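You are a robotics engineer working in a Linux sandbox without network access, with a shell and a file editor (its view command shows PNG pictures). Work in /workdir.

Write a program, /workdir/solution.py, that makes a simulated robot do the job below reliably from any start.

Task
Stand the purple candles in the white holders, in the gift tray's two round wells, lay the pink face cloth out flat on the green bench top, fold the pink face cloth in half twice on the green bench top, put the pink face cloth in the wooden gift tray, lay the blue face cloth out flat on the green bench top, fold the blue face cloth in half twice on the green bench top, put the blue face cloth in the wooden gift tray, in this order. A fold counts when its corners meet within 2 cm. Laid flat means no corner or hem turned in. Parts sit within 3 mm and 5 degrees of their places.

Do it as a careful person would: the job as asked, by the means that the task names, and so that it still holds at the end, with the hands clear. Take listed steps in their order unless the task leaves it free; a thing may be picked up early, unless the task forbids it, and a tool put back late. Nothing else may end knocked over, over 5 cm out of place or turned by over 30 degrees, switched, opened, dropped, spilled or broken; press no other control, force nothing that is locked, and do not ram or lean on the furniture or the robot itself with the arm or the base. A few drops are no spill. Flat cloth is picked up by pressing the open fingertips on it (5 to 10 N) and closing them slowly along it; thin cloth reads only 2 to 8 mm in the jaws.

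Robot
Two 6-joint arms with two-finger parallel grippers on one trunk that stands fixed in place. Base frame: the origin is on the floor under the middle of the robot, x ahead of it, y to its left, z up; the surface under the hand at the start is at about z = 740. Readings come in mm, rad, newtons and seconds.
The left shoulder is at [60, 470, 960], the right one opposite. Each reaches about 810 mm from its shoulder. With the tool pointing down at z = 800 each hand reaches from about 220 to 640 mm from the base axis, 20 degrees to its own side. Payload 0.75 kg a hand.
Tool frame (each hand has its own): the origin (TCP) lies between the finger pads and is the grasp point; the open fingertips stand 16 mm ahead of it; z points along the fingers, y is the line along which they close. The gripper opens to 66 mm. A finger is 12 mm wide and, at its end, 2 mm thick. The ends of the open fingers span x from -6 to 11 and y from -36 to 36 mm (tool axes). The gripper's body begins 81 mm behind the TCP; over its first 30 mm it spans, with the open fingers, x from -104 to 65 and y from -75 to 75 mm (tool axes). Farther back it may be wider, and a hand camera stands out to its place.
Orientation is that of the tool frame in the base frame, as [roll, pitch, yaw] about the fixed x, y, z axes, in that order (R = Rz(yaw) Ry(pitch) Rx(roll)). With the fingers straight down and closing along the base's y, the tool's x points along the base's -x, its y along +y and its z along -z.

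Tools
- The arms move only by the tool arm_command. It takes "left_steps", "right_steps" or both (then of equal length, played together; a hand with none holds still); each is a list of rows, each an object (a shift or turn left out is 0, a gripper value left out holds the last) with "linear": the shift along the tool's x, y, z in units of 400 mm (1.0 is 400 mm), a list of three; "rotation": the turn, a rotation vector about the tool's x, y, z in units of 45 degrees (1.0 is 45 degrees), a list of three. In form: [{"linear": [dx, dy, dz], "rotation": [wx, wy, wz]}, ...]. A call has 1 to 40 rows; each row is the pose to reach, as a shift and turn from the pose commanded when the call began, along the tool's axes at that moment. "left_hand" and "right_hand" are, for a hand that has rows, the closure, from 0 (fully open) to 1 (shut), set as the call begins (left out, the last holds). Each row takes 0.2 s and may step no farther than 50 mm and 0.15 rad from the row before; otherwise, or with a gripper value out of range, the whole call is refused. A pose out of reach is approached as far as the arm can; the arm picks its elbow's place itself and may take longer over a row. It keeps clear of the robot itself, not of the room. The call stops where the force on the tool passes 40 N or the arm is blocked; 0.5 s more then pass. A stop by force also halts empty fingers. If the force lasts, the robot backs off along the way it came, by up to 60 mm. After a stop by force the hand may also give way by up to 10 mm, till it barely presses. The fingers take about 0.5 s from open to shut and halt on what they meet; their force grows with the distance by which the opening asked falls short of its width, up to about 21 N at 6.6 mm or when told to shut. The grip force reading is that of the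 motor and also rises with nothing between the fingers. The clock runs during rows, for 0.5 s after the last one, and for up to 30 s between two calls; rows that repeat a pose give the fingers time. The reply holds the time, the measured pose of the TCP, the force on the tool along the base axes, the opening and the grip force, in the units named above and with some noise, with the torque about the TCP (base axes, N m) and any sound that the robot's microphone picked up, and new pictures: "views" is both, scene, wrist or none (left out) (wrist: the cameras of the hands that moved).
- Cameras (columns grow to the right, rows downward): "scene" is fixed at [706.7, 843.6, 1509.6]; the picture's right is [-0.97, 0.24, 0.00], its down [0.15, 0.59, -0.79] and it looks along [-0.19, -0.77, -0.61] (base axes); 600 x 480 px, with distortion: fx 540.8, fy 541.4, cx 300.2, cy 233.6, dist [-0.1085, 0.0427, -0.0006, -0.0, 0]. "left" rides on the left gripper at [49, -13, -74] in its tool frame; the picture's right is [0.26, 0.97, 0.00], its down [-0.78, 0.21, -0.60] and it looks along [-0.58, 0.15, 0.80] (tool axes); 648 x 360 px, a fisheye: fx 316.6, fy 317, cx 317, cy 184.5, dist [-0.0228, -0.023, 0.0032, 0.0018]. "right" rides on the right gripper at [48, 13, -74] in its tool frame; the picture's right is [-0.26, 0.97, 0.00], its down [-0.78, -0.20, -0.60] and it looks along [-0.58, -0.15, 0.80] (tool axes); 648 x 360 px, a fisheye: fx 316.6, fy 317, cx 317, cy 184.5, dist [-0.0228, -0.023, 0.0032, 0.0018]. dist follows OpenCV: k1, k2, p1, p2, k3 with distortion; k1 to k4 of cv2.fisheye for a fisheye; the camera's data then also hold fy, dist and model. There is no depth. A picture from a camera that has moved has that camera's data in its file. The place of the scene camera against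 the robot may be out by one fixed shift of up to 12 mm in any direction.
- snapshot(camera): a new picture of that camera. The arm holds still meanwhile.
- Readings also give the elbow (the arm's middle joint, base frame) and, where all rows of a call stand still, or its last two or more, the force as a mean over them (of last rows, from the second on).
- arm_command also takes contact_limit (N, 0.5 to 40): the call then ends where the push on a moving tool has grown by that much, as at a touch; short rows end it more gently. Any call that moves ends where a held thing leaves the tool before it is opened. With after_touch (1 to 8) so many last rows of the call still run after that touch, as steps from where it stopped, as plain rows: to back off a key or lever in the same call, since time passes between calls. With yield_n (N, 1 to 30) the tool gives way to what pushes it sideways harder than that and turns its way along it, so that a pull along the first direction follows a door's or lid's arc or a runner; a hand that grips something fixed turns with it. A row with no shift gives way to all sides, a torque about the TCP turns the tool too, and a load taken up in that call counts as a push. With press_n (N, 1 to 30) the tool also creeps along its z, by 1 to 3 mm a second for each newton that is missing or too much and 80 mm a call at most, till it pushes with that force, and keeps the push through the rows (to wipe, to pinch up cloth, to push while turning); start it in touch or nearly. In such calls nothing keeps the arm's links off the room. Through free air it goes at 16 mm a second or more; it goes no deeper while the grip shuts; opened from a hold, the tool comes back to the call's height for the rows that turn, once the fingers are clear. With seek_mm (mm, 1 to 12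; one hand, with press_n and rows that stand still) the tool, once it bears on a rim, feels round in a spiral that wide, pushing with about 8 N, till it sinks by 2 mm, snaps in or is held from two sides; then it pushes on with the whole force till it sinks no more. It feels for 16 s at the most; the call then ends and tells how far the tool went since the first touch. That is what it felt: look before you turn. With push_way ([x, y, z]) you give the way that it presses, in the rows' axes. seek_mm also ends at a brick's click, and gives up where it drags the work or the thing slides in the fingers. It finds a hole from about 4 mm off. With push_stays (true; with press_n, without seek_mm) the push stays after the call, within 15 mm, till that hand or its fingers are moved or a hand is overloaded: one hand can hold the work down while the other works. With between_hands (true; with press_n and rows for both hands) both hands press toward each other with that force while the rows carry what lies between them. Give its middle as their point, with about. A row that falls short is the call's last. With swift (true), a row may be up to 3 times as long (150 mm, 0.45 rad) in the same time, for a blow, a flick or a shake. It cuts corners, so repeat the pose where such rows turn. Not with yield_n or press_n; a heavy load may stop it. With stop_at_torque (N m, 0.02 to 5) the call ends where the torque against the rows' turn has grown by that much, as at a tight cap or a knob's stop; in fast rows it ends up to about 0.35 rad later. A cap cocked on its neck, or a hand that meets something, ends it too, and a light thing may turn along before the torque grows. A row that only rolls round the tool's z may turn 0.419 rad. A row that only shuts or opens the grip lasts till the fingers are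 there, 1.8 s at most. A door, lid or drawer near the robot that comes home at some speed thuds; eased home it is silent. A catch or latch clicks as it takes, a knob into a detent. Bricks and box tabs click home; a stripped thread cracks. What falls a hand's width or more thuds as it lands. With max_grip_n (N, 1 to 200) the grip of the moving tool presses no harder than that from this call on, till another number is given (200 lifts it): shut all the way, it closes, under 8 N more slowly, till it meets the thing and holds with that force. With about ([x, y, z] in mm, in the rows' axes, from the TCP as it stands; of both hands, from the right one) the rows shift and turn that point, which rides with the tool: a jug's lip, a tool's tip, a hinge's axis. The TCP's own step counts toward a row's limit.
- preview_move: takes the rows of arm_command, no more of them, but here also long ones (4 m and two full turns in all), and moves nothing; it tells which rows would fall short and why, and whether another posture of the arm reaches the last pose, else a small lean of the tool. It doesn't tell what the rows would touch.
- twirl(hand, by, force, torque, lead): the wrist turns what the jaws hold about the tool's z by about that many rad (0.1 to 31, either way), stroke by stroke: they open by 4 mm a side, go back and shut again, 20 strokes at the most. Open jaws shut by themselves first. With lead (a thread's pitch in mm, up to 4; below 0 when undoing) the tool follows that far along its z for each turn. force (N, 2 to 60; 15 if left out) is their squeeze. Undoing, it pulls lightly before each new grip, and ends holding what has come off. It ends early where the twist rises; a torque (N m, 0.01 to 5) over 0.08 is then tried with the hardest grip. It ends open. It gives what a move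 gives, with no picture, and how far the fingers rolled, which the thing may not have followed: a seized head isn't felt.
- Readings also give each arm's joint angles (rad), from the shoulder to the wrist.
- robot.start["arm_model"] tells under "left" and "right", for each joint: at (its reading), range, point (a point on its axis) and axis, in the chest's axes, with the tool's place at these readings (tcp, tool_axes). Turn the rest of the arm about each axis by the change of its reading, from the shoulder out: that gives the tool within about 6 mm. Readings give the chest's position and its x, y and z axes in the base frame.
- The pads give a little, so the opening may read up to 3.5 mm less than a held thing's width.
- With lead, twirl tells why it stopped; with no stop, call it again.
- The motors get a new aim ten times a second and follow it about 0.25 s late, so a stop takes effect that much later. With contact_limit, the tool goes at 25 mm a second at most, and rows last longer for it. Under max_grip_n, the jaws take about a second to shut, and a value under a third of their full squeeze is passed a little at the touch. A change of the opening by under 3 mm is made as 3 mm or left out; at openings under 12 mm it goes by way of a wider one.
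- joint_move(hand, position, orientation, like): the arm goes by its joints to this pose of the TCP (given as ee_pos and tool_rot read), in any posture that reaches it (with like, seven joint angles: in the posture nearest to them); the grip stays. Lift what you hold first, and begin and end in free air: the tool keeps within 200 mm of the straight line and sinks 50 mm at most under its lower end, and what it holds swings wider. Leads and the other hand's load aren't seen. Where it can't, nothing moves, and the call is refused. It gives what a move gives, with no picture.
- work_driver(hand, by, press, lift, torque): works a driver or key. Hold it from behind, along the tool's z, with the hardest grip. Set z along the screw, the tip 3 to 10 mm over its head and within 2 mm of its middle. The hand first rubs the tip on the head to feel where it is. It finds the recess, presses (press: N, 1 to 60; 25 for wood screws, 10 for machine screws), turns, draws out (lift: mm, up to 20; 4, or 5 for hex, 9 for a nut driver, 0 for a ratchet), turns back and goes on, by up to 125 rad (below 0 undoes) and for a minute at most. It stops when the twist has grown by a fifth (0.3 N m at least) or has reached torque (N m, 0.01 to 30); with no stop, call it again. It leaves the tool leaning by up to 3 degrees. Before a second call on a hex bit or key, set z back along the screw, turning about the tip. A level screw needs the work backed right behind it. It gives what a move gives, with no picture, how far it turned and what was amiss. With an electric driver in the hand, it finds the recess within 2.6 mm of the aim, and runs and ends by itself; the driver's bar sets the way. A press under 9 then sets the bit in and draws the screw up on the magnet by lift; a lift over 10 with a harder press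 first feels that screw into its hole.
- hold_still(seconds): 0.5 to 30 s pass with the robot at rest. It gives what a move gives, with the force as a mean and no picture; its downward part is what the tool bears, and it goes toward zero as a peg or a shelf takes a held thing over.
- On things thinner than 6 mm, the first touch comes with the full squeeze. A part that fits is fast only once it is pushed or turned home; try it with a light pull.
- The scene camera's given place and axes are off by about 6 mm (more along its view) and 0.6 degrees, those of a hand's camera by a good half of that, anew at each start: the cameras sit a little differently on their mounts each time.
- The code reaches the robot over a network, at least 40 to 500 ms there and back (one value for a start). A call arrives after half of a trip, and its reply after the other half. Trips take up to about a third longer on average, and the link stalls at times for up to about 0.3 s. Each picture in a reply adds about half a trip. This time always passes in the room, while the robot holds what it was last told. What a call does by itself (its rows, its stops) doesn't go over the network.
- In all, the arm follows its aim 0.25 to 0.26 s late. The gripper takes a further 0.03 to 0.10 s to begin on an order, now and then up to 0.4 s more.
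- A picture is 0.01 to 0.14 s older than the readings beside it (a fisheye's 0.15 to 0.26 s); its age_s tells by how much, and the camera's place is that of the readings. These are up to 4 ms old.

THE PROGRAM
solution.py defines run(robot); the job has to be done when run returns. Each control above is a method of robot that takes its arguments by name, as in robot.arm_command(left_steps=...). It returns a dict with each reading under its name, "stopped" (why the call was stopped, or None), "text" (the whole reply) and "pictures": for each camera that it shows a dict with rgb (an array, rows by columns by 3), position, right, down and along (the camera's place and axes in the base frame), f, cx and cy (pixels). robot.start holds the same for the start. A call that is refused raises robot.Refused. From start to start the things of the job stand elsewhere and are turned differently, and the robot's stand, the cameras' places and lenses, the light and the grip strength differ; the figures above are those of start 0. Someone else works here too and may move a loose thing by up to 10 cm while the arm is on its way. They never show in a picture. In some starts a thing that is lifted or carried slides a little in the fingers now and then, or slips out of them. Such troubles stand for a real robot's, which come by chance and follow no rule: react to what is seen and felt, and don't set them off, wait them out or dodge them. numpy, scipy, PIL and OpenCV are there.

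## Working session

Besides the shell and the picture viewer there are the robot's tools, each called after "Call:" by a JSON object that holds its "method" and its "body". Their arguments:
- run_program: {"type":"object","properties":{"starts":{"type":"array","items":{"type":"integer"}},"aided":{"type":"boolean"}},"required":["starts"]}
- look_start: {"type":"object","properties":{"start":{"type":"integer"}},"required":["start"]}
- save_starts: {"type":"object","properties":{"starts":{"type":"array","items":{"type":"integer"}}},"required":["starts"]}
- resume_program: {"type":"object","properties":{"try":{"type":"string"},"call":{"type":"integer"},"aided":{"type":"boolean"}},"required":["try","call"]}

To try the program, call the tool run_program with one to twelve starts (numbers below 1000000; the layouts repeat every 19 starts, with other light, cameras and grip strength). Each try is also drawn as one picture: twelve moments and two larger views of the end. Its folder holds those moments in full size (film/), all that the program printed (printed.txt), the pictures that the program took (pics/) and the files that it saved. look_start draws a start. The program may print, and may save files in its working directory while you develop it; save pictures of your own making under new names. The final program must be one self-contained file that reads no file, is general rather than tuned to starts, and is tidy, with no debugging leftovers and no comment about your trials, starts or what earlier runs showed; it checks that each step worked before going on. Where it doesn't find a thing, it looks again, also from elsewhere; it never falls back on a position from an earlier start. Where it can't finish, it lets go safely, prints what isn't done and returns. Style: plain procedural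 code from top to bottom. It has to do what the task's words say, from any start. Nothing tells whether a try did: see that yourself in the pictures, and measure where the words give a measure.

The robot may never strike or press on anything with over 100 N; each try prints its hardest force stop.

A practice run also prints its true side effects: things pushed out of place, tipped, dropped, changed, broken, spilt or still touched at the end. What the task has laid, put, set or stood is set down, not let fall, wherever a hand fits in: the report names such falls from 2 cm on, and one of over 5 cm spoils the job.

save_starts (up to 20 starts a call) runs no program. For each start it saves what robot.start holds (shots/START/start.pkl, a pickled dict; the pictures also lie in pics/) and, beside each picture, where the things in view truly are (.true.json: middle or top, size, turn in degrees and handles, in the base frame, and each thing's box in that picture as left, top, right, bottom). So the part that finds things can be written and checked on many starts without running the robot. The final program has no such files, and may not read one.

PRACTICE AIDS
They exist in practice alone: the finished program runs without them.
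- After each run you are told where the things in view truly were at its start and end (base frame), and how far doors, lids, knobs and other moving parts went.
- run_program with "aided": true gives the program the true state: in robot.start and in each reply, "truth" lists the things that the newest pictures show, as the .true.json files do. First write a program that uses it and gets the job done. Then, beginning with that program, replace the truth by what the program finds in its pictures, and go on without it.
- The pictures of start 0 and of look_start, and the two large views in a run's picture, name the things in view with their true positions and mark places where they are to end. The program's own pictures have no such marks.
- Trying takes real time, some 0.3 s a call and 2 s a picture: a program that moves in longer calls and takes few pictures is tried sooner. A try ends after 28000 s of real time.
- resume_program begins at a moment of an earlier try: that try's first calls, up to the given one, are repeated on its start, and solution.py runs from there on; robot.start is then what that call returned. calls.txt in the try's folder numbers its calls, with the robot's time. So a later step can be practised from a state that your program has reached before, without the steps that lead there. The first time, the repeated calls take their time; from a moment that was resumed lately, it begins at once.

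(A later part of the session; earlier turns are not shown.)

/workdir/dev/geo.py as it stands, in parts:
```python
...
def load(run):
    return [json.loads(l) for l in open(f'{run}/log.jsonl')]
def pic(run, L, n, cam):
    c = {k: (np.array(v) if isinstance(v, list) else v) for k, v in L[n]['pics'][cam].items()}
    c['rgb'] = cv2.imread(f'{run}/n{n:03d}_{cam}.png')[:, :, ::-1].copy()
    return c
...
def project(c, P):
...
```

View /workdir/view/a.png

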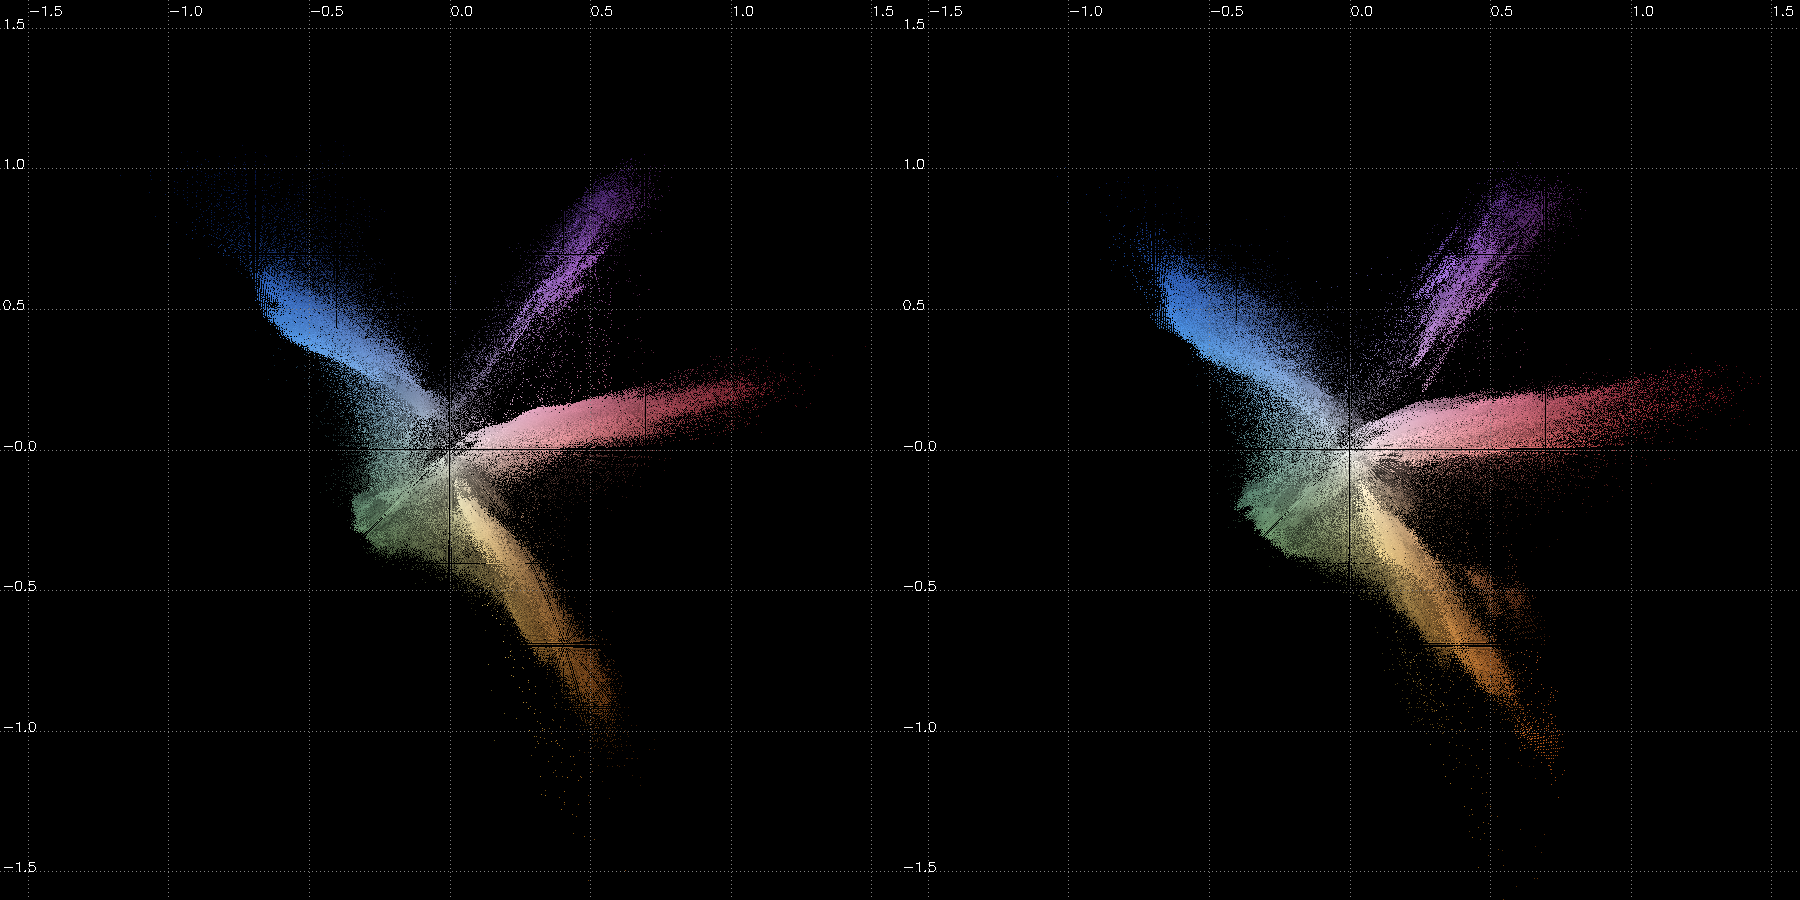

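```bash
cd /workdir; python3 - <<'E'
import sys,pickle; sys.path.insert(0,'dev')
from geo import *
ims=[]
for run,n,box in (('runs/003_start1',28,(200,10,440,250)),('runs/003_start6',26,(200,10,440,250)),('runs/003_start7',15,(200,0,400,200)),('runs/003_start0',9,(370,255,480,360)),('runs/003_start0',11,(290,230,460,360)),('runs/003_start7',18,(200,0,400,200))):
    L=load(run)
    while 'right' not in L[n]['pics']: n-=1
    im=pic(run,L,n,'right')['rgb'][box[1]:box[3],box[0]:box[2]]
    im=(255*(im/255.)**.7).astype(np.uint8)
    k=600/max(im.shape[:2]); im=cv2.resize(im,None,fx=k,fy=k,interpolation=cv2.INTER_CUBIC); o=np.zeros((600,600,3),np.uint8); o[:im.shape[0],:im.shape[1]]=im[:600,:600]; ims.append(o)
cv2.imwrite('view/a.png',np.vstack([np.hstack(ims[:3]),np.hstack(ims[3:])])[:,:,::-1])
E
```

```text
(no output)
```

View /workdir/view/a.png

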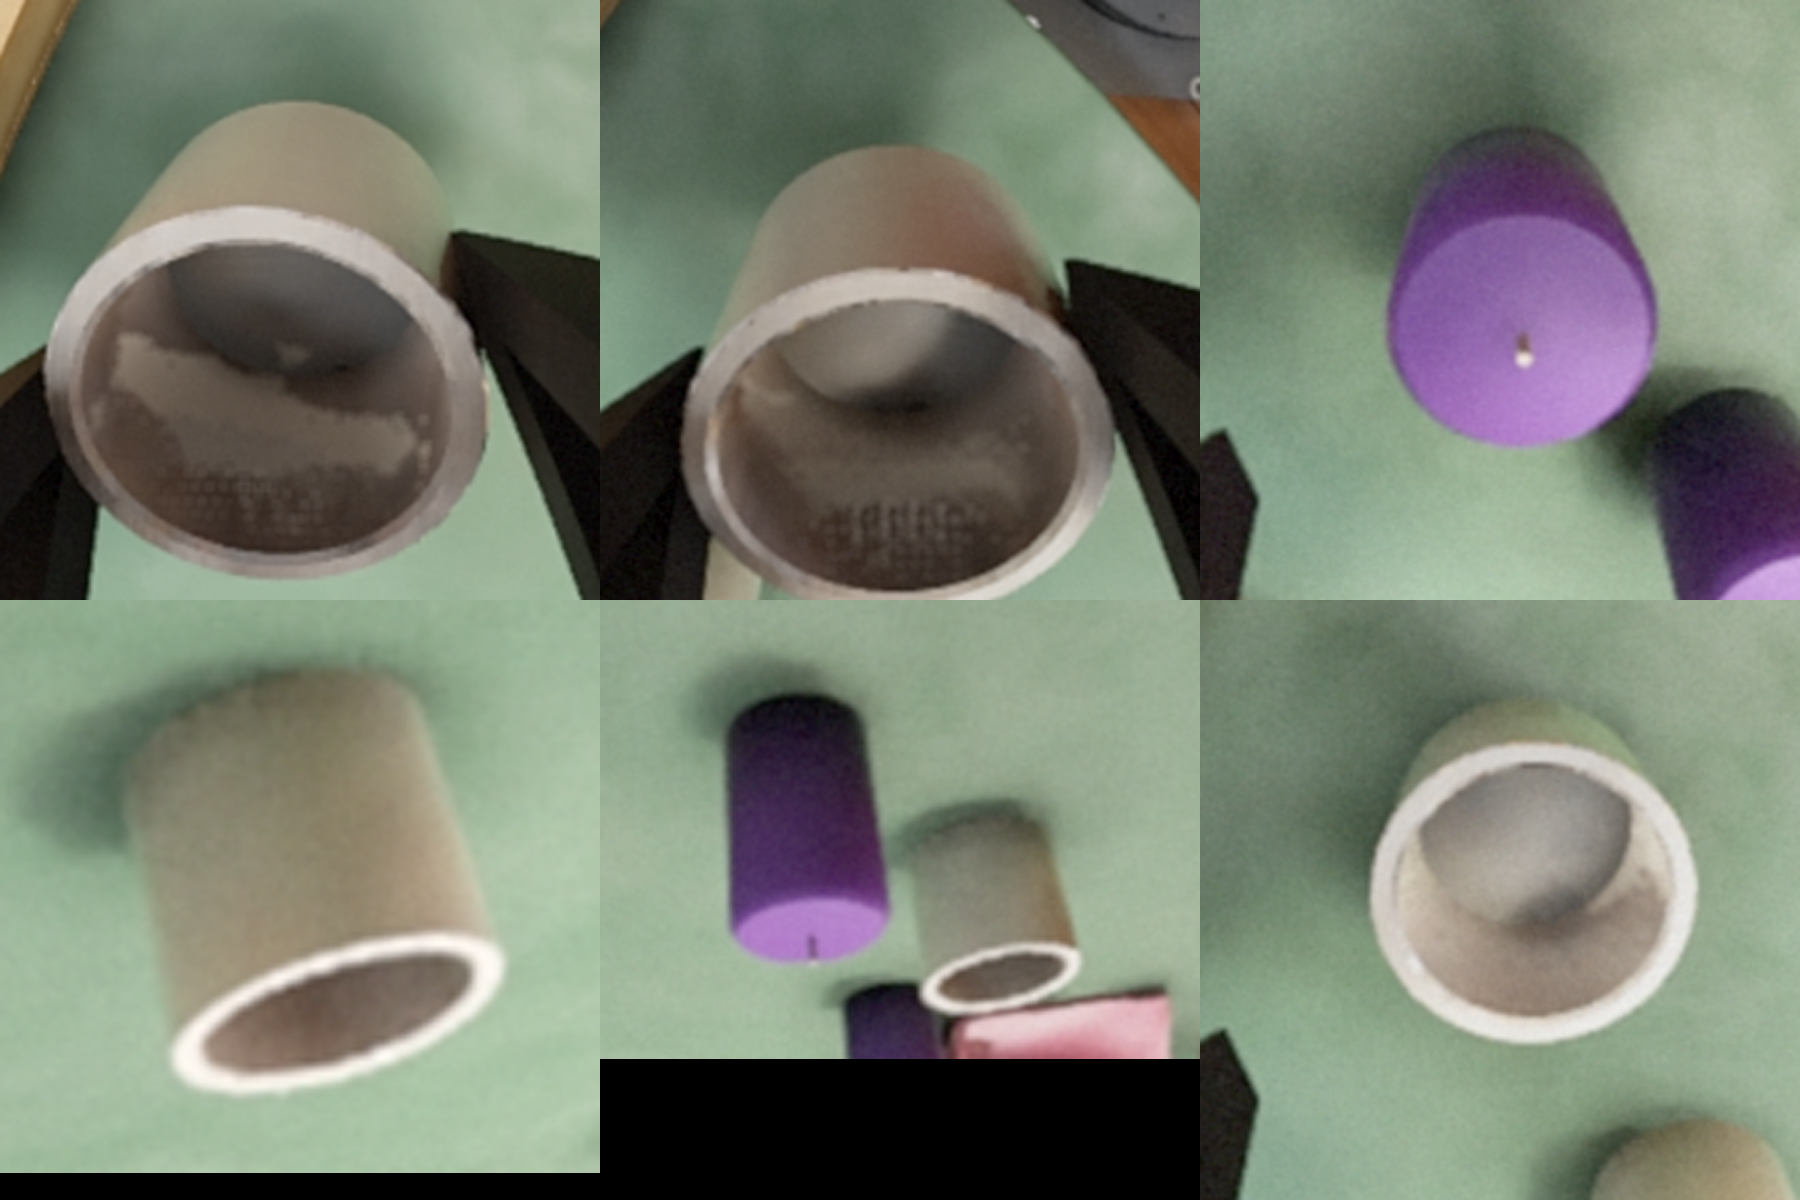

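```bash
cd /workdir; python3 - <<'E'
import sys,pickle; sys.path.insert(0,'dev')
from geo import *
for h in ('left','right'):
    out=[];ims=[]
    for s in range(19):
        d=pickle.load(open(f'shots/{s}/start.pkl','rb')); c=dict(d['pictures'][h])
        R=Rot.from_euler('xyz',d[h+'_tool_rot']).as_matrix(); c['position']=R.T@(c['position']-d[h+'_ee_pos'])
        for k in('right','down','along'): c[k]=R.T@c[k]
        X,Y=np.meshgrid(np.arange(25,-15,-.2),np.arange(-50,50,.2),indexing='ij')
        uv=project(c,np.stack([X,Y,0*X+16],-1)).astype(np.float32)
        t=cv2.remap(c['rgb'],uv[...,0],uv[...,1],cv2.INTER_LINEAR)
        dark=cv2.morphologyEx((t.max(2)<50).astype(np.uint8),cv2.MORPH_OPEN,np.ones((3,3),np.uint8))>0
        tips=[]
        for sy in(-1,1):
            m=dark&(sy*Y>20); k=np.argmax(np.where(m,X-.5*sy*Y,-99)); tips+= [X.flat[k],Y.flat[k]]
        out.append(tips+list(c['position'])); ims.append(t)
    out=np.array(out); print(h,np.round(np.median(out,0),1),np.round(out.std(0),1)); print(np.round(out[:8],1))
    cv2.imwrite(f'view/{h}.png',np.vstack([np.hstack(ims[k:k+3]) for k in(0,3)])[:,:,::-1])
cv2.imwrite('view/a.png',np.vstack([cv2.imread('view/left.png'),cv2.imread('view/right.png')]))
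E
```

```text
left [  8.8 -34.6  25.   37.   49.  -13.  -74.1] [8.1 4.7 8.9 7.3 1.1 1.  0.1]
[[  7.8 -32.4  25.   46.6  49.4 -11.2 -74.3]
 [ 11.4 -34.   25.   49.2  49.3 -14.  -73.9]
 [ 25.  -41.6   8.6  32.2  49.6 -11.7 -74.1]
 [  8.2 -33.    8.   33.8  50.1 -14.  -74. ]
 [  4.4 -20.2  25.   20.6  47.6 -11.4 -74.1]
 [  4.2 -33.8  25.   47.6  47.5 -13.5 -74. ]
 [  1.  -29.8   1.   36.6  47.4 -13.  -73.9]
 [ 24.8 -41.8  25.   40.2  48.8 -14.2 -74.1]]
right [  8.6 -35.    9.4  32.6  48.3  12.6 -73.9] [4.4 3.9 5.5 4.2 1.  1.  0.2]
[[ 10.6 -31.8  11.2  38.2  50.1  13.9 -73.9]
 [  8.4 -35.8   8.4  30.4  48.3  11.8 -73.9]
 [ 12.8 -37.8  25.   35.4  49.9  13.5 -74. ]
 [ 10.4 -32.   11.2  35.4  48.7  11.3 -73.9]
 [ 25.  -47.6  25.   26.6  48.6  14.6 -73.8]
 [  8.6 -37.    8.8  29.6  47.3  13.3 -74.1]
 [  3.6 -33.8  15.8  29.   47.5  13.6 -74. ]
 [  9.  -37.4  15.8  20.   47.9  11.7 -73.9]]
```

View /workdir/view/a.png

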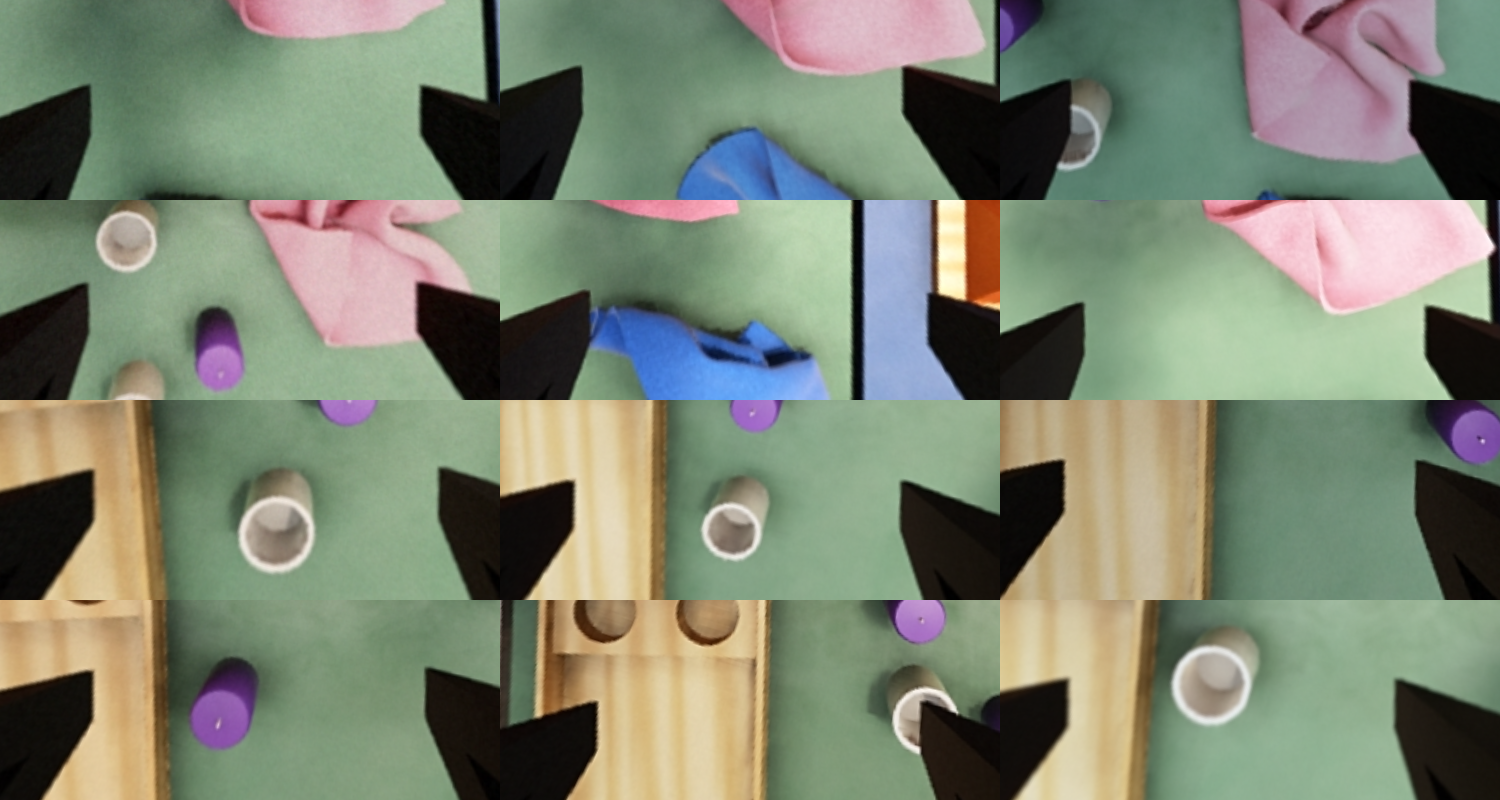

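```bash
cd /workdir; mkdir -p src; cat > src/p0_head.py <<'E'
"""Pack the gift tray: stand the candles in their holders in the wells, then flatten, fold and pack both face cloths.

Lengths are in mm and angles in rad. A pose is [x, y, z, yaw, lean_x, lean_y]: the TCP, the turn about the vertical
(0: the fingers close along y and the camera looks along x) and the lean of the fingers away from straight down.
"""
import itertools

import cv2
import numpy as np
from scipy.optimize import least_squares
from scipy.spatial.transform import Rotation

HANDS = ('left', 'right')
SIDE = {'left': 1.0, 'right': -1.0}
TABLE = 740.0
UP = np.array([0.0, 0.0, 1.0])
FINGERTIP = np.array([3.0, 0.0, 16.0])   # middle between the fingertips, tool frame
OPEN = 66.0
WRIST_TO_TCP = 200.0
REACH = 585.0                            # shoulder to wrist, with a reserve

TRAY_HALF = np.array([200.0, 90.0])      # tray frame: x from the wells' end to the far end, z from the bench top
TRAY_WALL, TRAY_HEIGHT, TRAY_FLOOR = 7.0, 34.0, 6.0
BLOCK_END, BLOCK_HEIGHT = -130.0, 24.0
WELLS, WELL_RADIUS = np.array([[-165.2, -41.6], [-165.2, 41.6]]), 25.3
PARTS = {'holder': {'radius': 24.3, 'height': 48.0, 'grip': 20.0},
         'candle': {'radius': 19.3, 'height': 62.0, 'grip': 13.0}}
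HOLDER_BORE, HOLDER_FLOOR = 20.3, 4.0

HUES = {'pink': (-14, 30, 0.10), 'purple': (38, 85, 0.20), 'blue': (105, 165, 0.16),
        'green': (180, 255, 0.13), 'wood': (-85, -38, 0.12)}

rig = {}      # the robot and, for each hand, its readings and its calibration
world = {}    # what has been found on the bench


class GiveUp(Exception):
    """A step could not be finished."""


E
cat > src/p1_motion.py <<'E'
# ---------------------------------------------------------------- geometry

def turn(vector):
    return Rotation.from_rotvec(vector).as_matrix()


def heading(angle):
    return np.array([np.cos(angle), np.sin(angle)])


def bearing(vector):
    return np.arctan2(vector[1], vector[0])


def wrap(angle):
    return (angle + np.pi) % (2 * np.pi) - np.pi


def length(vector):
    return np.linalg.norm(vector, axis=-1)


def unit(vector):
    return vector / (np.linalg.norm(vector, axis=-1, keepdims=True) + 1e-9)


def tool_axes(pose):
    return turn([pose[5], -pose[4], 0.0]) @ turn(UP * pose[3]) @ np.diag([-1.0, 1.0, -1.0])


def wrist_offset(hand, position, axes):
    return position - WRIST_TO_TCP * axes[:, 2] - rig[hand]['shoulder']


def in_reach(hand, pose):
    return length(wrist_offset(hand, pose[:3], tool_axes(pose))) <= REACH


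def arm_bearing(hand, xy):
    return bearing(xy[:2] - rig[hand]['shoulder'][:2])


def pose_at(hand, tip, yaw, lean=(0.0, 0.0)):
    """The pose with the fingertips at tip; the yaw is taken within the wrist's range."""
    middle = arm_bearing(hand, np.asarray(tip, float))
    pose = np.r_[tip, middle + wrap(yaw - middle), lean]
    pose[:3] -= tool_axes(pose) @ FINGERTIP
    return pose


def needed_lean(hand, tip):
    """The least lean away from the shoulder that brings the fingertips to tip, or None."""
    outward = heading(arm_bearing(hand, np.asarray(tip, float)))
    for angle in np.arange(0.0, 1.2, 0.035):
        if in_reach(hand, pose_at(hand, tip, bearing(outward), angle * outward)):
            return angle * outward
    return None


def tip_of(pose):
    return pose[:3] + tool_axes(pose) @ FINGERTIP


def shifted(pose, shift):
    return pose + np.r_[shift, 0.0, 0.0, 0.0]


# ---------------------------------------------------------------- readings and moves

def arm_plane(hand, position, axes):
    return turn(UP * bearing(wrist_offset(hand, position, axes)))


def update_pose(hand):
    """Turn a hand's readings into its true pose, by its calibration."""
    arm = rig[hand]
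    axes = turn(arm_plane(hand, arm['read_at'], arm['read_axes']) @ arm['tilt']) @ arm['read_axes']
    lean = unit(axes[:2, 2]) * np.arccos(np.clip(-axes[2, 2], -1.0, 1.0))
    yaw = bearing(-(turn([-lean[1], lean[0], 0.0]) @ axes)[:, 0])
    middle = arm_bearing(hand, arm['read_at'])
    arm['axes'] = axes
    arm['pose'] = np.r_[arm['read_at'] + arm['shift'], middle + wrap(yaw - middle), lean]


def take_readings(reply):
    for hand in HANDS:
        if hand + '_ee_pos' in reply:
            arm = rig[hand]
            arm['read_at'] = np.array(reply[hand + '_ee_pos'], float)
            arm['read_axes'] = Rotation.from_euler('xyz', reply[hand + '_tool_rot']).as_matrix()
            arm['width'] = reply[hand + '_width']
            update_pose(hand)
    return reply


def set_up(robot):
    rig.clear()
    world.clear()
    rig.update(robot=robot, scene_shift=np.zeros(3))
    for hand in HANDS:
        shoulder = np.add(robot.start['chest position'], robot.start['arm_model'][hand]['point'][1])
        rig[hand] = {'shoulder': shoulder, 'tilt': np.zeros(3), 'shift': np.zeros(3), 'mount': np.zeros(3)}
    take_readings(robot.hold_still(seconds=0.5))
    for hand in HANDS:
        rig[hand]['sent_axes'] = rig[hand]['read_axes']


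def row_to(hand, pose):
    """The row that takes the hand from where it is read to be to a true pose."""
    arm = rig[hand]
    position, axes = pose[:3] - arm['shift'], tool_axes(pose)
    axes = turn(-arm_plane(hand, position, axes) @ arm['tilt']) @ axes
    sent = arm['sent_axes']
    rotation = Rotation.from_matrix(sent.T @ axes @ arm['read_axes'].T @ sent).as_rotvec()
    return {'linear': (sent.T @ (position - arm['read_at']) / 400.0).tolist(),
            'rotation': (rotation / (np.pi / 4)).tolist()}


def send(rows, grip, options):
    """One arm_command; grip is the opening, for all hands that have rows or by hand."""
    for hand in rows:
        options[hand + '_steps'] = rows[hand]
        opening = grip.get(hand) if isinstance(grip, dict) else grip
        if opening is not None:
            options[hand + '_hand'] = float(np.clip(1.0 - opening / OPEN, 0.0, 1.0))
    reply = take_readings(rig['robot'].arm_command(**options))
    for hand in rows:
        arm = rig[hand]
        arm['sent_axes'] = arm['sent_axes'] @ turn(np.array(rows[hand][-1]['rotation']) * np.pi / 4)
        if Rotation.from_matrix(arm['sent_axes'].T @ arm['read_axes']).magnitude() > 0.1:
            arm['sent_axes'] = arm['read_axes']
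    return reply


def move(paths, speed=220.0, grip=None, rest=0, views=None, **options):
    """Move hands together through lists of poses of equal length; speed (mm/s) may be given for each leg."""
    hands = list(paths)
    legs = np.array([[rig[hand]['pose']] + list(paths[hand]) for hand in hands]).transpose(1, 0, 2)
    speeds = np.broadcast_to(speed, len(legs) - 1)
    steps = []
    for start, end, leg_speed in zip(legs, legs[1:], speeds):
        swing = np.abs(end[:, 3] - start[:, 3]) + length(end[:, 4:] - start[:, 4:])
        count = int(np.ceil(max(length(end[:, :3] - start[:, :3]).max() / (0.2 * leg_speed), swing.max() / 0.13, 1)))
        steps += [start + (end - start) * k / count for k in range(1, count + 1)]
    steps += [steps[-1]] * rest
    for first in range(0, len(steps), 40):
        part = steps[first:first + 40]
        rows = {hand: [row_to(hand, step[k]) for step in part] for k, hand in enumerate(hands)}
        last = {'views': views} if views and first + 40 >= len(steps) else {}
        reply = send(rows, grip, {**options, **last})
        if reply['stopped']:
            break
    return reply


def go(hand, *poses, **options):
    return move({hand: poses}, **options)


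def stay(hands, rows=2, grip=None, **options):
    """Keep the commanded poses while the fingers move or the tool presses."""
    still = [{'linear': [0.0, 0.0, 0.0], 'rotation': [0.0, 0.0, 0.0]}] * rows
    return send({hand: still for hand in hands}, grip, options)


def raised(hand, height):
    """The hand's present pose with the fingertips at least this high over the bench."""
    pose = rig[hand]['pose']
    return shifted(pose, UP * max(0.0, TABLE + height - tip_of(pose)[2]))


def parking_pose(hand):
    return pose_at(hand, np.r_[rig[hand]['shoulder'][:2] + [185.0, -20.0 * SIDE[hand]], TABLE + 250.0], 0.0)


def park(hands=HANDS, views=None):
    """Lift the hands and take them out of the scene camera's way."""
    hands = [hand for hand in hands if length(rig[hand]['pose'][:3] - parking_pose(hand)[:3]) > 30.0] or hands[:1]
    return move({hand: [raised(hand, 130.0), parking_pose(hand)] for hand in hands}, views=views)


E
cat > src/p2_vision.py <<'E'
# ---------------------------------------------------------------- pictures

def picture(camera, reply=None):
    """A camera's picture (from the reply, else a new one) with its calibrated place and its colour maps."""
    if reply is None or camera not in (reply.get('pictures') or {}):
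        reply = rig['robot'].snapshot(camera=camera)
    pic = dict(reply['pictures'][camera])
    pic['axes'] = np.array([pic['right'], pic['down'], pic['along']], float)
    pic['position'] = np.array(pic['position'], float)
    if camera == 'scene':
        pic['position'] += rig['scene_shift']
    else:
        arm = rig[camera]
        change = arm['axes'] @ arm['read_axes'].T
        pic['position'] = arm['pose'][:3] + change @ (pic['position'] - arm['read_at']) + arm['axes'] @ arm['mount']
        pic['axes'] = pic['axes'] @ change.T
    pic['log'] = np.log(cv2.GaussianBlur(np.asarray(pic['rgb'], np.float32), (0, 0), 0.8) + 8.0)
    red, blue = pic['log'][..., 0] - pic['log'][..., 1], pic['log'][..., 2] - pic['log'][..., 1]
    pic['hue'], pic['chroma'] = np.degrees(np.arctan2(blue, red)), np.hypot(red, blue)
    pic['greenness'] = -(red + blue) / 2
    dark = (pic['log'].max(axis=2) < np.log(46.0)).astype(np.uint8)
    pic['dark'] = cv2.morphologyEx(dark, cv2.MORPH_OPEN, np.ones((7, 7), np.uint8)) > 0
    return pic


def colour(pic, name):
    low, high, chroma = HUES[name]
    in_hue = (pic['hue'] - low) % 360 < high - low
    return (in_hue & (pic['chroma'] > chroma) & (pic['log'].max(axis=2) > np.log(36.0))).astype(np.float32)


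def project(pic, points):
    x, y, z = np.moveaxis((points - pic['position']) @ pic['axes'].T, -1, 0)
    k = pic['dist']
    if pic['model'] == 'fisheye':
        radius = np.hypot(x, y) + 1e-9
        angle = np.arctan2(radius, z)
        scale = angle * np.polyval([k[3], k[2], k[1], k[0], 1.0], np.minimum(angle, 1.3) ** 2) / radius
        u, v = x * scale, y * scale
    else:
        x, y = x / np.maximum(z, 1.0), y / np.maximum(z, 1.0)
        square = x * x + y * y
        scale = np.polyval([k[4], k[1], k[0], 1.0], square)
        u = x * scale + 2 * k[2] * x * y + k[3] * (square + 2 * x * x)
        v = y * scale + 2 * k[3] * x * y + k[2] * (square + 2 * y * y)
    return np.stack([pic['cx'] + pic['f'] * u, pic['cy'] + pic['fy'] * v], axis=-1)


def sample(image, pixels, outside=0.0):
    pixels = pixels.astype(np.float32)
    return cv2.remap(np.asarray(image, np.float32), pixels[..., 0], pixels[..., 1], cv2.INTER_LINEAR,
                     borderValue=outside)


def grid(low, high, step):
    """Points of a plan of the bench: the first index runs along x, the second along y."""
    return np.stack(np.meshgrid(np.arange(low[0], high[0], step), np.arange(low[1], high[1], step), indexing='ij'), -1)


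def at_height(xy, height):
    xy = np.asarray(xy, float)
    return np.concatenate([xy, np.full(xy.shape[:-1] + (1,), TABLE + height)], axis=-1)


def plan_view(pic, image, points, height, outside=0.0):
    return sample(image, project(pic, at_height(points, height)), outside)


def biggest_patch(mask):
    count, labels, stats, _ = cv2.connectedComponentsWithStats(mask.astype(np.uint8))
    return labels == 1 + np.argmax(stats[1:, cv2.CC_STAT_AREA]) if count > 1 else np.zeros(mask.shape, bool)


# ---------------------------------------------------------------- fitting models to edges

def line_edges(start, end, count):
    points = np.linspace(start, end, 2 * count + 1)[1::2]
    return np.stack([points, points + unit(np.subtract(end, start))], axis=1)


def circle_edges(middle, radius, count, arc=(0.0, 2 * np.pi)):
    angles = np.linspace(*arc, count, endpoint=False)[:, None] + [0.0, 0.03]
    return np.add(middle, radius * np.stack([np.cos(angles), np.sin(angles), 0 * angles], axis=-1))


def displaced(points, motion, pivot):
    return pivot + (points - pivot) @ turn(motion[:3]).T + motion[3:]


def fit_edges(pic, edges, pivot, spread, widths, motion=np.zeros(6), hidden=None):
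    """The rigid motion (turn about pivot, shift) that lays a model's edges on the picture's, and how many then fit."""
    blind = cv2.dilate((pic['dark'] if hidden is None else pic['dark'] | hidden).astype(np.uint8), np.ones((7, 7)))
    index = np.arange(len(edges))
    for width in widths:
        pixels = project(pic, displaced(edges, motion, pivot))
        normals = unit(pixels[:, 1] - pixels[:, 0])[:, ::-1] * [-1.0, 1.0]
        offsets = np.arange(-width - 1.0, width + 1.1, 0.5)
        across = pixels[:, :1] + normals[:, None] * offsets[:, None]
        profile, offsets = sample(pic['log'], across), offsets[2:-2]
        unseen = sample(blind, across, 1.0)[:, 2:-2] > 0
        contrast = length(profile[:, 4:] - profile[:, :-4]) * ~unseen
        best = np.clip((contrast * np.exp(-0.5 * (offsets / width) ** 2)).argmax(axis=1), 1, len(offsets) - 2)
        before, peak, after = (contrast[index, best + k] for k in (-1, 0, 1))
        found = (peak > 0.1) & (peak >= np.maximum(before, after)) & ~unseen[:, len(offsets) // 2]
        offset = offsets[best] + 0.25 * (before - after) / np.minimum(before - 2 * peak + after, -1e-6)
        targets, normals = (pixels[:, 0] + normals * offset[:, None])[found], normals[found]

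        def misses(trial):
            gaps = ((project(pic, displaced(edges[found, 0], trial, pivot)) - targets) * normals).sum(axis=1)
            return np.r_[np.sign(gaps) * np.sqrt(2 * np.log1p((gaps / 0.7) ** 2)) * 0.5, trial / spread]

        result = least_squares(misses, motion, x_scale=spread, max_nfev=20)
        motion = result.x
    return motion, int((np.abs(result.fun[:-6]) < 0.6).sum())


# ---------------------------------------------------------------- the tray, the bench and the hands' calibration

def from_tray(points):
    """Tray frame to base frame."""
    x, y, yaw = world['tray']
    return np.asarray(points, float) @ turn(UP * yaw).T + [x, y, TABLE]


def to_tray(points):
    x, y, yaw = world['tray']
    return (np.asarray(points, float) - [x, y, TABLE]) @ turn(UP * yaw)


def tray_outline(pic):
    """Samples of the tray's outline as this camera sees it, and the outward directions there (tray frame)."""
    eye = to_tray(pic['position'])
    edges, outward = [], []
    for axis, sign in itertools.product((0, 1), (-1, 1)):
        out = np.eye(3)[axis] * sign
        along = np.eye(3)[1 - axis] * TRAY_HALF[1 - axis]
        top = BLOCK_HEIGHT if (axis, sign) == (0, -1) else TRAY_HEIGHT
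        middle = out * TRAY_HALF[axis] + UP * (0.0 if eye @ out > TRAY_HALF[axis] else top)
        edges.append(line_edges(middle - along, middle + along, 30 if axis else 18))
        outward += [out] * len(edges[-1])
    return np.concatenate(edges), np.array(outward)


def tray_edges(pic):
    (x, y), wall, top, block = TRAY_HALF, TRAY_WALL, TRAY_HEIGHT, BLOCK_HEIGHT
    edges = [tray_outline(pic)[0], line_edges([x - wall, wall - y, top], [x - wall, y - wall, top], 12),
             line_edges([BLOCK_END, wall - y, block], [BLOCK_END, y - wall, block], 14)]
    for sign in (-1, 1):
        edges.append(line_edges([-x, sign * (y - wall), top], [x - wall, sign * (y - wall), top], 30))
        if sign * to_tray(pic['position'])[1] > y:
            edges.append(line_edges([-x, sign * y, top], [x, sign * y, top], 30))
    for well, filled in zip(WELLS, world['filled']):
        if not filled:
            edges.append(circle_edges(np.r_[well, block], WELL_RADIUS, 36))
    return from_tray(np.concatenate(edges))


def align_tray(pic, pivot, spread):
    """The motion of the tray's model that fits the picture: first by its colour against the bench, then by edges."""
    outline, outward = tray_outline(pic)
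    woodness = colour(pic, 'wood') - colour(pic, 'green')
    random = np.random.default_rng(0)
    motion, scatter, fits = np.zeros(6), spread * 1.3, []
    for margin in (20.0, 16.0, 12.0, 9.0, 7.0, 5.0, 4.0, 3.0, 3.0, 2.0, 2.0, 2.0):
        probes = from_tray(np.array([outline[:, 0] - outward * margin, outline[:, 0] + outward * margin]))
        trials = motion + random.normal(size=(400, 6)) * scatter
        pixels = project(pic, np.array([displaced(probes, trial, pivot) for trial in trials]))
        smooth = cv2.GaussianBlur(woodness, (0, 0), 0.4 * margin)
        scores = (sample(smooth, pixels[:, 0]) - sample(smooth, pixels[:, 1])).sum(axis=1)
        best = trials[np.argsort(0.5 * ((trials / spread) ** 2).sum(axis=1) - scores)[:25]]
        motion, scatter = best.mean(axis=0), 0.4 * scatter + 0.6 * best.std(axis=0)
    for start in [motion, *best[:4]]:
        fits.append(fit_edges(pic, tray_edges(pic), pivot, spread, (5, 3, 2, 2), start))
    return max(fits, key=lambda fit: fit[1])


def find_bench_and_tray(pic):
    """Find the green top and the tray on it in a scene picture; False if they don't show."""
    points = grid((100.0, -900.0), (1200.0, 900.0), 3.0)
    green = biggest_patch(cv2.morphologyEx((plan_view(pic, colour(pic, 'green'), points, 0.0) > 0.5).astype(np.uint8),
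                                           cv2.MORPH_OPEN, np.ones((3, 3))))
    if green.sum() < 15000:
        return False
    world['bench'] = np.percentile(points[green], [0.1, 99.9], axis=0)
    wood = biggest_patch((plan_view(pic, colour(pic, 'wood'), points, TRAY_HEIGHT / 2) > 0.5) & on_bench(points, -10.0))
    if wood.sum() < 4000:
        return False
    middle, sides, angle = cv2.minAreaRect(points[wood].astype(np.float32))
    yaw = np.radians(angle) + (np.pi / 2 if sides[1] > sides[0] else 0.0)
    fits = []
    for end in (0.0, np.pi):
        world['tray'] = np.r_[middle, wrap(yaw + end)]
        motion, count = align_tray(pic, at_height(middle, 0.0), np.array([0.004, 0.004, 0.03, 8.0, 8.0, 6.0]))
        fits.append((count, world['tray'] + motion[[3, 4, 2]], motion[5]))
    count, world['tray'], height = max(fits, key=lambda fit: fit[0])
    rig['scene_shift'][2] -= height
    dbg('tray', [f[0] for f in fits], world['tray'], height, world['bench'])
    return count > 70


def on_bench(xy, margin):
    low, high = world['bench']
    return np.all((xy > low + margin) & (xy < high - margin), axis=-1)


def calibrate_mount(hand, pic):
    """Correct the camera's place on the hand by where the tips of the open fingers show."""
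    arm, step = rig[hand], 0.25
    outline = grid((-10.0, -8.0), (16.1, 12.1), step)
    x, y = outline[..., 0], outline[..., 1]
    finger = ((y > 0) & (x < 8.0 - 0.33 * y) & (y > -0.45 * (2.0 + x))).astype(np.float32)
    tips = []
    for sign in (-1, 1):
        window = (grid((-18.0, -16.0), (24.1, 20.1), step) + [0.0, OPEN / 2]) * [1, sign]
        points = np.concatenate([window, np.full(window.shape[:2] + (1,), FINGERTIP[2])], axis=-1)
        seen = sample(pic['log'].max(axis=2) < np.log(62.0), project(pic, arm['pose'][:3] + points @ arm['axes'].T))
        _, quality, _, (column, row) = cv2.minMaxLoc(cv2.matchTemplate(seen, finger, cv2.TM_CCOEFF_NORMED))
        if quality < 0.8:
            return False
        tips.append([row * step - 8.0, sign * (OPEN / 2 + column * step - 8.0), FINGERTIP[2]])
    eye = arm['axes'].T @ (pic['position'] - arm['pose'][:3])
    scale = OPEN / (tips[1][1] - tips[0][1])
    arm['mount'] = arm['mount'] + UP * FINGERTIP[2] - (np.mean(tips, axis=0) - eye) * scale - eye
    return True


def correct_hand(hand, motion):
    """Take a motion of the tray's model about the TCP as an error of the hand's pose."""
    arm = rig[hand]
    arm['tilt'] = arm['tilt'] - arm_plane(hand, arm['read_at'], arm['read_axes']).T @ motion[:3]
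    arm['shift'] = arm['shift'] - turn(-motion[:3]) @ motion[3:]
    update_pose(hand)


# ---------------------------------------------------------------- holders and candles

def ring_mean(image, inner, outer, step):
    reach = int(np.ceil(outer / step))
    radius = length(grid((-reach, -reach), (reach + 1, reach + 1), 1.0)) * step
    kernel = ((radius >= inner) & (radius <= outer)).astype(np.float32)
    return cv2.filter2D(image, -1, kernel / kernel.sum())


def part_scores(pic, kind, points, step, foot=0.0):
    """For each point of a plan, how much the picture looks like an upright part standing there (0 to 1)."""
    radius, height = PARTS[kind]['radius'], PARTS[kind]['height']
    if kind == 'candle':
        top, middle, low = (plan_view(pic, colour(pic, 'purple'), points, foot + height * k) for k in (1.0, 0.65, 0.3))
        body = np.minimum.reduce([ring_mean(view, 0.0, radius - 2.0, step) for view in (top, middle, low)])
        return body - 0.4 * ring_mean(top, radius + 1.0, radius + 6.0, step)
    grey = ((pic['greenness'] < 0.12) & (pic['chroma'] < 0.33) & ~pic['dark']).astype(np.float32)
    grey, light = (plan_view(pic, image, points, foot + height) for image in (grey, pic['log'].min(axis=2)))
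    rim = ring_mean(light, HOLDER_BORE + 0.5, radius - 0.5, step)
    contrast = np.minimum(rim - ring_mean(light, 13.0, HOLDER_BORE - 2.0, step),
                          rim - ring_mean(light, radius + 2.0, radius + 7.0, step))
    return ring_mean(grey, 0.0, radius, step) * np.tanh(np.maximum(contrast, 0.0) / 0.3)


def find_parts(pic, kind, low, high, step=2.0):
    """Places of up to two upright parts that stand on the bench within a rectangle, the clearest first."""
    points = grid(np.subtract(low, 35.0), np.add(high, 35.0), step)
    in_tray = np.all(np.abs(to_tray(at_height(points, 0.0))[..., :2]) < TRAY_HALF + 8.0, axis=-1)
    inside = np.all((points >= low) & (points <= high), axis=-1) & on_bench(points, -15.0) & ~in_tray
    scores, places = part_scores(pic, kind, points, step) * inside, []
    while len(places) < 2 and scores.max() > 0.4:
        places.append(points.reshape(-1, 2)[scores.argmax()])
        dbg('quiet', kind, places[-1], scores.max())
        scores = scores * (length(points - places[-1]) > 36.0)
    return places


def part_edges(kind, top, axis, eye):
    """The edges of a part, seen from eye, whose top face has its middle at top."""
    radius, height = PARTS[kind]['radius'], PARTS[kind]['height']
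    frame = turn(np.cross(UP, axis))
    view = frame.T @ (eye - top)
    facing, half = bearing(view), np.arccos(min(1.0, radius / length(view[:2])))
    if kind == 'holder':
        edges = [circle_edges(-0.5 * UP, radius - 0.2, 48), circle_edges(-0.7 * UP, HOLDER_BORE, 48)]
    else:
        edges = [circle_edges(-0.5 * UP, radius - 0.5, 72)]
    if half > 0.5:
        edges.append(circle_edges((2.5 - height) * UP, radius - 0.5, 16, (facing - 0.8 * half, facing + 0.8 * half)))
        for sign in (-1, 1):
            side = np.r_[radius * heading(facing + sign * half), 0.0]
            edges.append(line_edges(side - 8.0 * UP, side + (6.0 - height) * UP, 8))
    return top + np.concatenate(edges) @ frame.T


def fit_part(pic, kind, top, axis, spread):
    """Refine the middle of a part's top face and its axis; also gives how many edge points fit."""
    for widths in ((10, 6, 4), (3, 2, 2)):
        motion, count = fit_edges(pic, part_edges(kind, top, axis, pic['position']), top, spread, widths)
        top, axis = top + motion[3:], turn(motion[:3]) @ axis
    return top, axis, count


E
cat > dev/off.py <<'E'
"""offline helpers: load the program's parts with a fake robot"""
import sys, json, pickle, glob, numpy as np, cv2
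np.set_printoptions(precision=2, suppress=True, linewidth=160)
NS = {}
VERBOSE = [False]
def dbg(*a, **k):
    if VERBOSE[0]: print(*a)
NS['dbg'] = dbg; NS['dump'] = lambda *a, **k: None
for f in sorted(glob.glob('/workdir/src/p*.py')):
    exec(compile(open(f).read(), f, 'exec'), NS)
globals().update({k: v for k, v in NS.items() if not k.startswith('__')})
class Fake:
    def __init__(s, start): s.start = start
    def hold_still(s, seconds): return s.start
def start_of(s):
    return pickle.load(open(f'/workdir/shots/{s % 19}/start.pkl', 'rb'))
def truth_of(s):
    T = {}
    for c in ('scene', 'left', 'right'):
        for t in json.load(open(f'/workdir/shots/{s % 19}/pics/000_{c}.true.json'))['things']:
            t.pop('box', None)
            if t not in T.setdefault(t['name'], []): T[t['name']].append(t)
    return T
def load(run):
    return [json.loads(l) for l in open(f'{run}/log.jsonl')]
def reply_of(run, L, n):
    r = dict(L[n]); r['pictures'] = {}
    for cam, d in r['pics'].items():
        c = {k: (np.array(v) if isinstance(v, list) else v) for k, v in d.items()}
        c['rgb'] = cv2.imread(f'{run}/n{n:03d}_{cam}.png')[:, :, ::-1].copy()
        r['pictures'][cam] = c
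    return r
def draw(pic, pts, col=(0, 0, 255), im=None, k=1):
    im = cv2.resize(pic['rgb'][:, :, ::-1].copy(), None, fx=k, fy=k, interpolation=cv2.INTER_CUBIC) if im is None else im
    for p in project(pic, np.asarray(pts).reshape(-1, 3)):
        cv2.circle(im, (int(round((p[0] + .5) * k - .5)), int(round((p[1] + .5) * k - .5))), 1, col, -1)
    return im
def tile(ims, cols, out='/workdir/view/a.png'):
    h, w = max(i.shape[0] for i in ims), max(i.shape[1] for i in ims)
    ims = [np.pad(i, ((0, h - i.shape[0]), (0, w - i.shape[1]), (0, 0))) for i in ims]
    while len(ims) % cols: ims.append(ims[0] * 0)
    cv2.imwrite(out, np.vstack([np.hstack(ims[k:k + cols]) for k in range(0, len(ims), cols)]))
E
cat > dev/t1.py <<'E'
from off import *
import time
for s in range(19):
    d=start_of(s); set_up(Fake(d)); world['filled']=[0,0]; T=truth_of(s)
    t0=time.time(); log=[]; NS['dbg']=lambda *a:log.append(a)
    ok=find_bench_and_tray(picture('scene',d)); pic=picture('scene',d)
    tr=[t for t in T['wooden gift tray'] if 'centre' in t][0]['centre']
    e=world['tray'][:2]-tr[:2]
    txt=f"{s} {ok} {log[0][1]} tray err {e} yaw {np.degrees(world['tray'][2]):.1f} dz {log[0][3]:.1f} bench {(world['bench']-[[259,tr[1]-125],[939,tr[1]+695]]).ravel().round()} |"
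    for kind,name in(('holder','white votive holder'),('candle','purple votive candle')):
        log.clear(); P=find_parts(pic,kind,*world['bench'])
        for p,l in zip(P,log):
            dd=min((p-e-t['centre'][:2] for t in T[name]),key=np.linalg.norm); txt+=f" {kind[0]}{np.linalg.norm(dd):.0f}/{l[3]:.2f}"
    for h in HANDS:
        txt+=f" {calibrate_mount(h,picture(h,d))} {rig[h]['mount'].round(1)}"
    print(txt,'%.1fs'%(time.time()-t0))
E
cd dev && python3 t1.py
```

```text
0 True [113, 135] tray err [-10.79   2.45] yaw -0.0 dz 9.1 bench [-24. -29.   4.  12.] | h1/0.93 h3/0.87 c3/0.86 c4/0.82 True [-0.4 -1.1  0.3] True [-6.  -3.5  4.5] 1.2s
1 True [123, 154] tray err [ 0.87 -0.8 ] yaw -0.4 dz -0.8 bench [ -9. -14.  13.  12.] | h2/0.98 h2/0.93 c3/0.84 c1/0.84 True [-3.3  1.2 -2.1] True [-0.9  2.9 -0.3] 1.2s
2 True [120, 184] tray err [-14.3  -10.38] yaw -0.8 dz -0.1 bench [-21. -27.   1.   5.] | h4/0.94 h4/0.93 c5/0.86 c6/0.84 True [-2.6  2.1  2.3] True [-8.5  1.2  5.7] 1.1s
3 True [184, 134] tray err [-1.46  0.99] yaw -0.1 dz 2.6 bench [-12. -11.   7.   9.] | h0/0.91 h2/0.79 c1/0.86 c1/0.83 True [-0.8 -0.6  0.3] True [-4.3 -1.7  1. ] 1.1s
4 True [148, 122] tray err [-0.47 17.35] yaw -0.3 dz 7.3 bench [-18.   9.  22.  74.] | h10/0.77 h10/0.63 c12/0.67 c16/0.65 True [-0.1 -1.5  2.3] True [ 3.9 -1.3 -1.4] 1.1s
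5 True [113, 188] tray err [ 7.3  -2.42] yaw -0.4 dz 8.9 bench [ -6. -11.  19.  21.] | h3/0.79 h1/0.77 c4/0.84 c4/0.83 True [ 1.9 -0.5  3.3] True [-1.5  4.   0. ] 1.0s
6 True [119, 153] tray err [-3.98  6.15] yaw -0.3 dz 8.1 bench [-12. -23.   7.   9.] | h2/0.92 h2/0.84 c4/0.86 c3/0.82 True [ 6.8 -3.7 -0.3] True [ 3.  -0.1  1.7] 1.2s
7 True [125, 193] tray err [ 3.46 -8.31] yaw 0.5 dz 3.5 bench [ -6. -17.  13.   6.] | h2/0.88 h3/0.80 c4/0.85 c2/0.82 True [0.3 4.2 0.3] True [-2.6  3.7  1. ] 1.0s
8 True [106, 162] tray err [-18.54   0.16] yaw -0.1 dz -2.4 bench [-30. -12. -11.   8.] | h2/0.85 h1/0.76 c3/0.75 c5/0.71 True [ 0.5  2.7 -0.7] True [-2.1 -2.   0. ] 1.1s
9 True [62, 72] tray err [  4.55 -29.36] yaw -179.7 dz 3.0 bench [ -9. -30.  13.   8.] | h23/0.94 h36/0.45 c25/0.86 c27/0.83 True [ 1.4  4.3 -4.7] True [ 2.6 -1.2 -5.8] 1.2s
10 True [110, 190] tray err [-9.63 -0.04] yaw -0.5 dz 8.8 bench [-24. -10.  -2.  25.] | h2/0.84 h3/0.78 c3/0.83 c4/0.82 True [-0.2  1.5 -1. ] True [ 1.1  4.2 -1.4] 1.0s
11 True [169, 134] tray err [-4.65  5.01] yaw 0.7 dz 7.1 bench [-21. -14.   4.  12.] | h6/0.94 h2/0.83 c1/0.86 c3/0.76 False [0. 0. 0.] True [-4.1 -1.8  2.6] 1.1s
12 True [113, 173] tray err [0.19 2.81] yaw 0.0 dz 7.1 bench [ -6. -27.  13.   8.] | h2/0.87 h3/0.84 c2/0.86 c1/0.83 True [-6.6  1.   0. ] True [-10.   -1.8   7.2] 1.2s
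13 True [182, 99] tray err [ 6.57 -6.59] yaw 0.8 dz 6.2 bench [ -6. -17.  16.  15.] | h5/0.94 h4/0.89 c5/0.84 c7/0.76 True [-7.2 -0.1  6.6] True [-0.5  1.7  3.3] 1.0s
14 True [166, 116] tray err [4.91 7.4 ] yaw 0.3 dz 1.3 bench [-3. -8. 13. 15.] | h0/0.95 h3/0.74 c2/0.86 c2/0.86 True [-1.2  1.5  0. ] True [ 3.7 -1.9 -1.7] 1.0s
15 True [114, 189] tray err [-1.88 -2.16] yaw 0.2 dz 2.8 bench [ -9. -11.   4.  15.] | h0/0.97 h1/0.88 c1/0.77 c3/0.70 True [-4.5 -0.5  6.3] True [-3.7  0.4 -0.3] 0.9s
16 True [114, 187] tray err [-10.61  -1.79] yaw 0.4 dz 7.7 bench [-24.  -6.  -2.  26.] | h2/0.88 h3/0.69 c2/0.83 c5/0.80 True [-3.8  0.3 -1.4] True [-2.   1.8  3.6] 0.9s
17 True [152, 233] tray err [-1.41 -3.36] yaw 0.4 dz 4.6 bench [-12. -14.   7.  12.] | h2/0.94 h4/0.94 c4/0.85 c4/0.85 True [-1.4  4.7  0.3] True [-0.3  2.5 -1. ] 0.9s
18 True [150, 105] tray err [ 0.7  -3.48] yaw -0.4 dz 2.7 bench [ -6. -23.  13.   6.] | h2/0.91 h2/0.69 c3/0.86 c1/0.86 True [0.  2.6 5.7] True [-0.8 -2.   2. ] 1.0s
```

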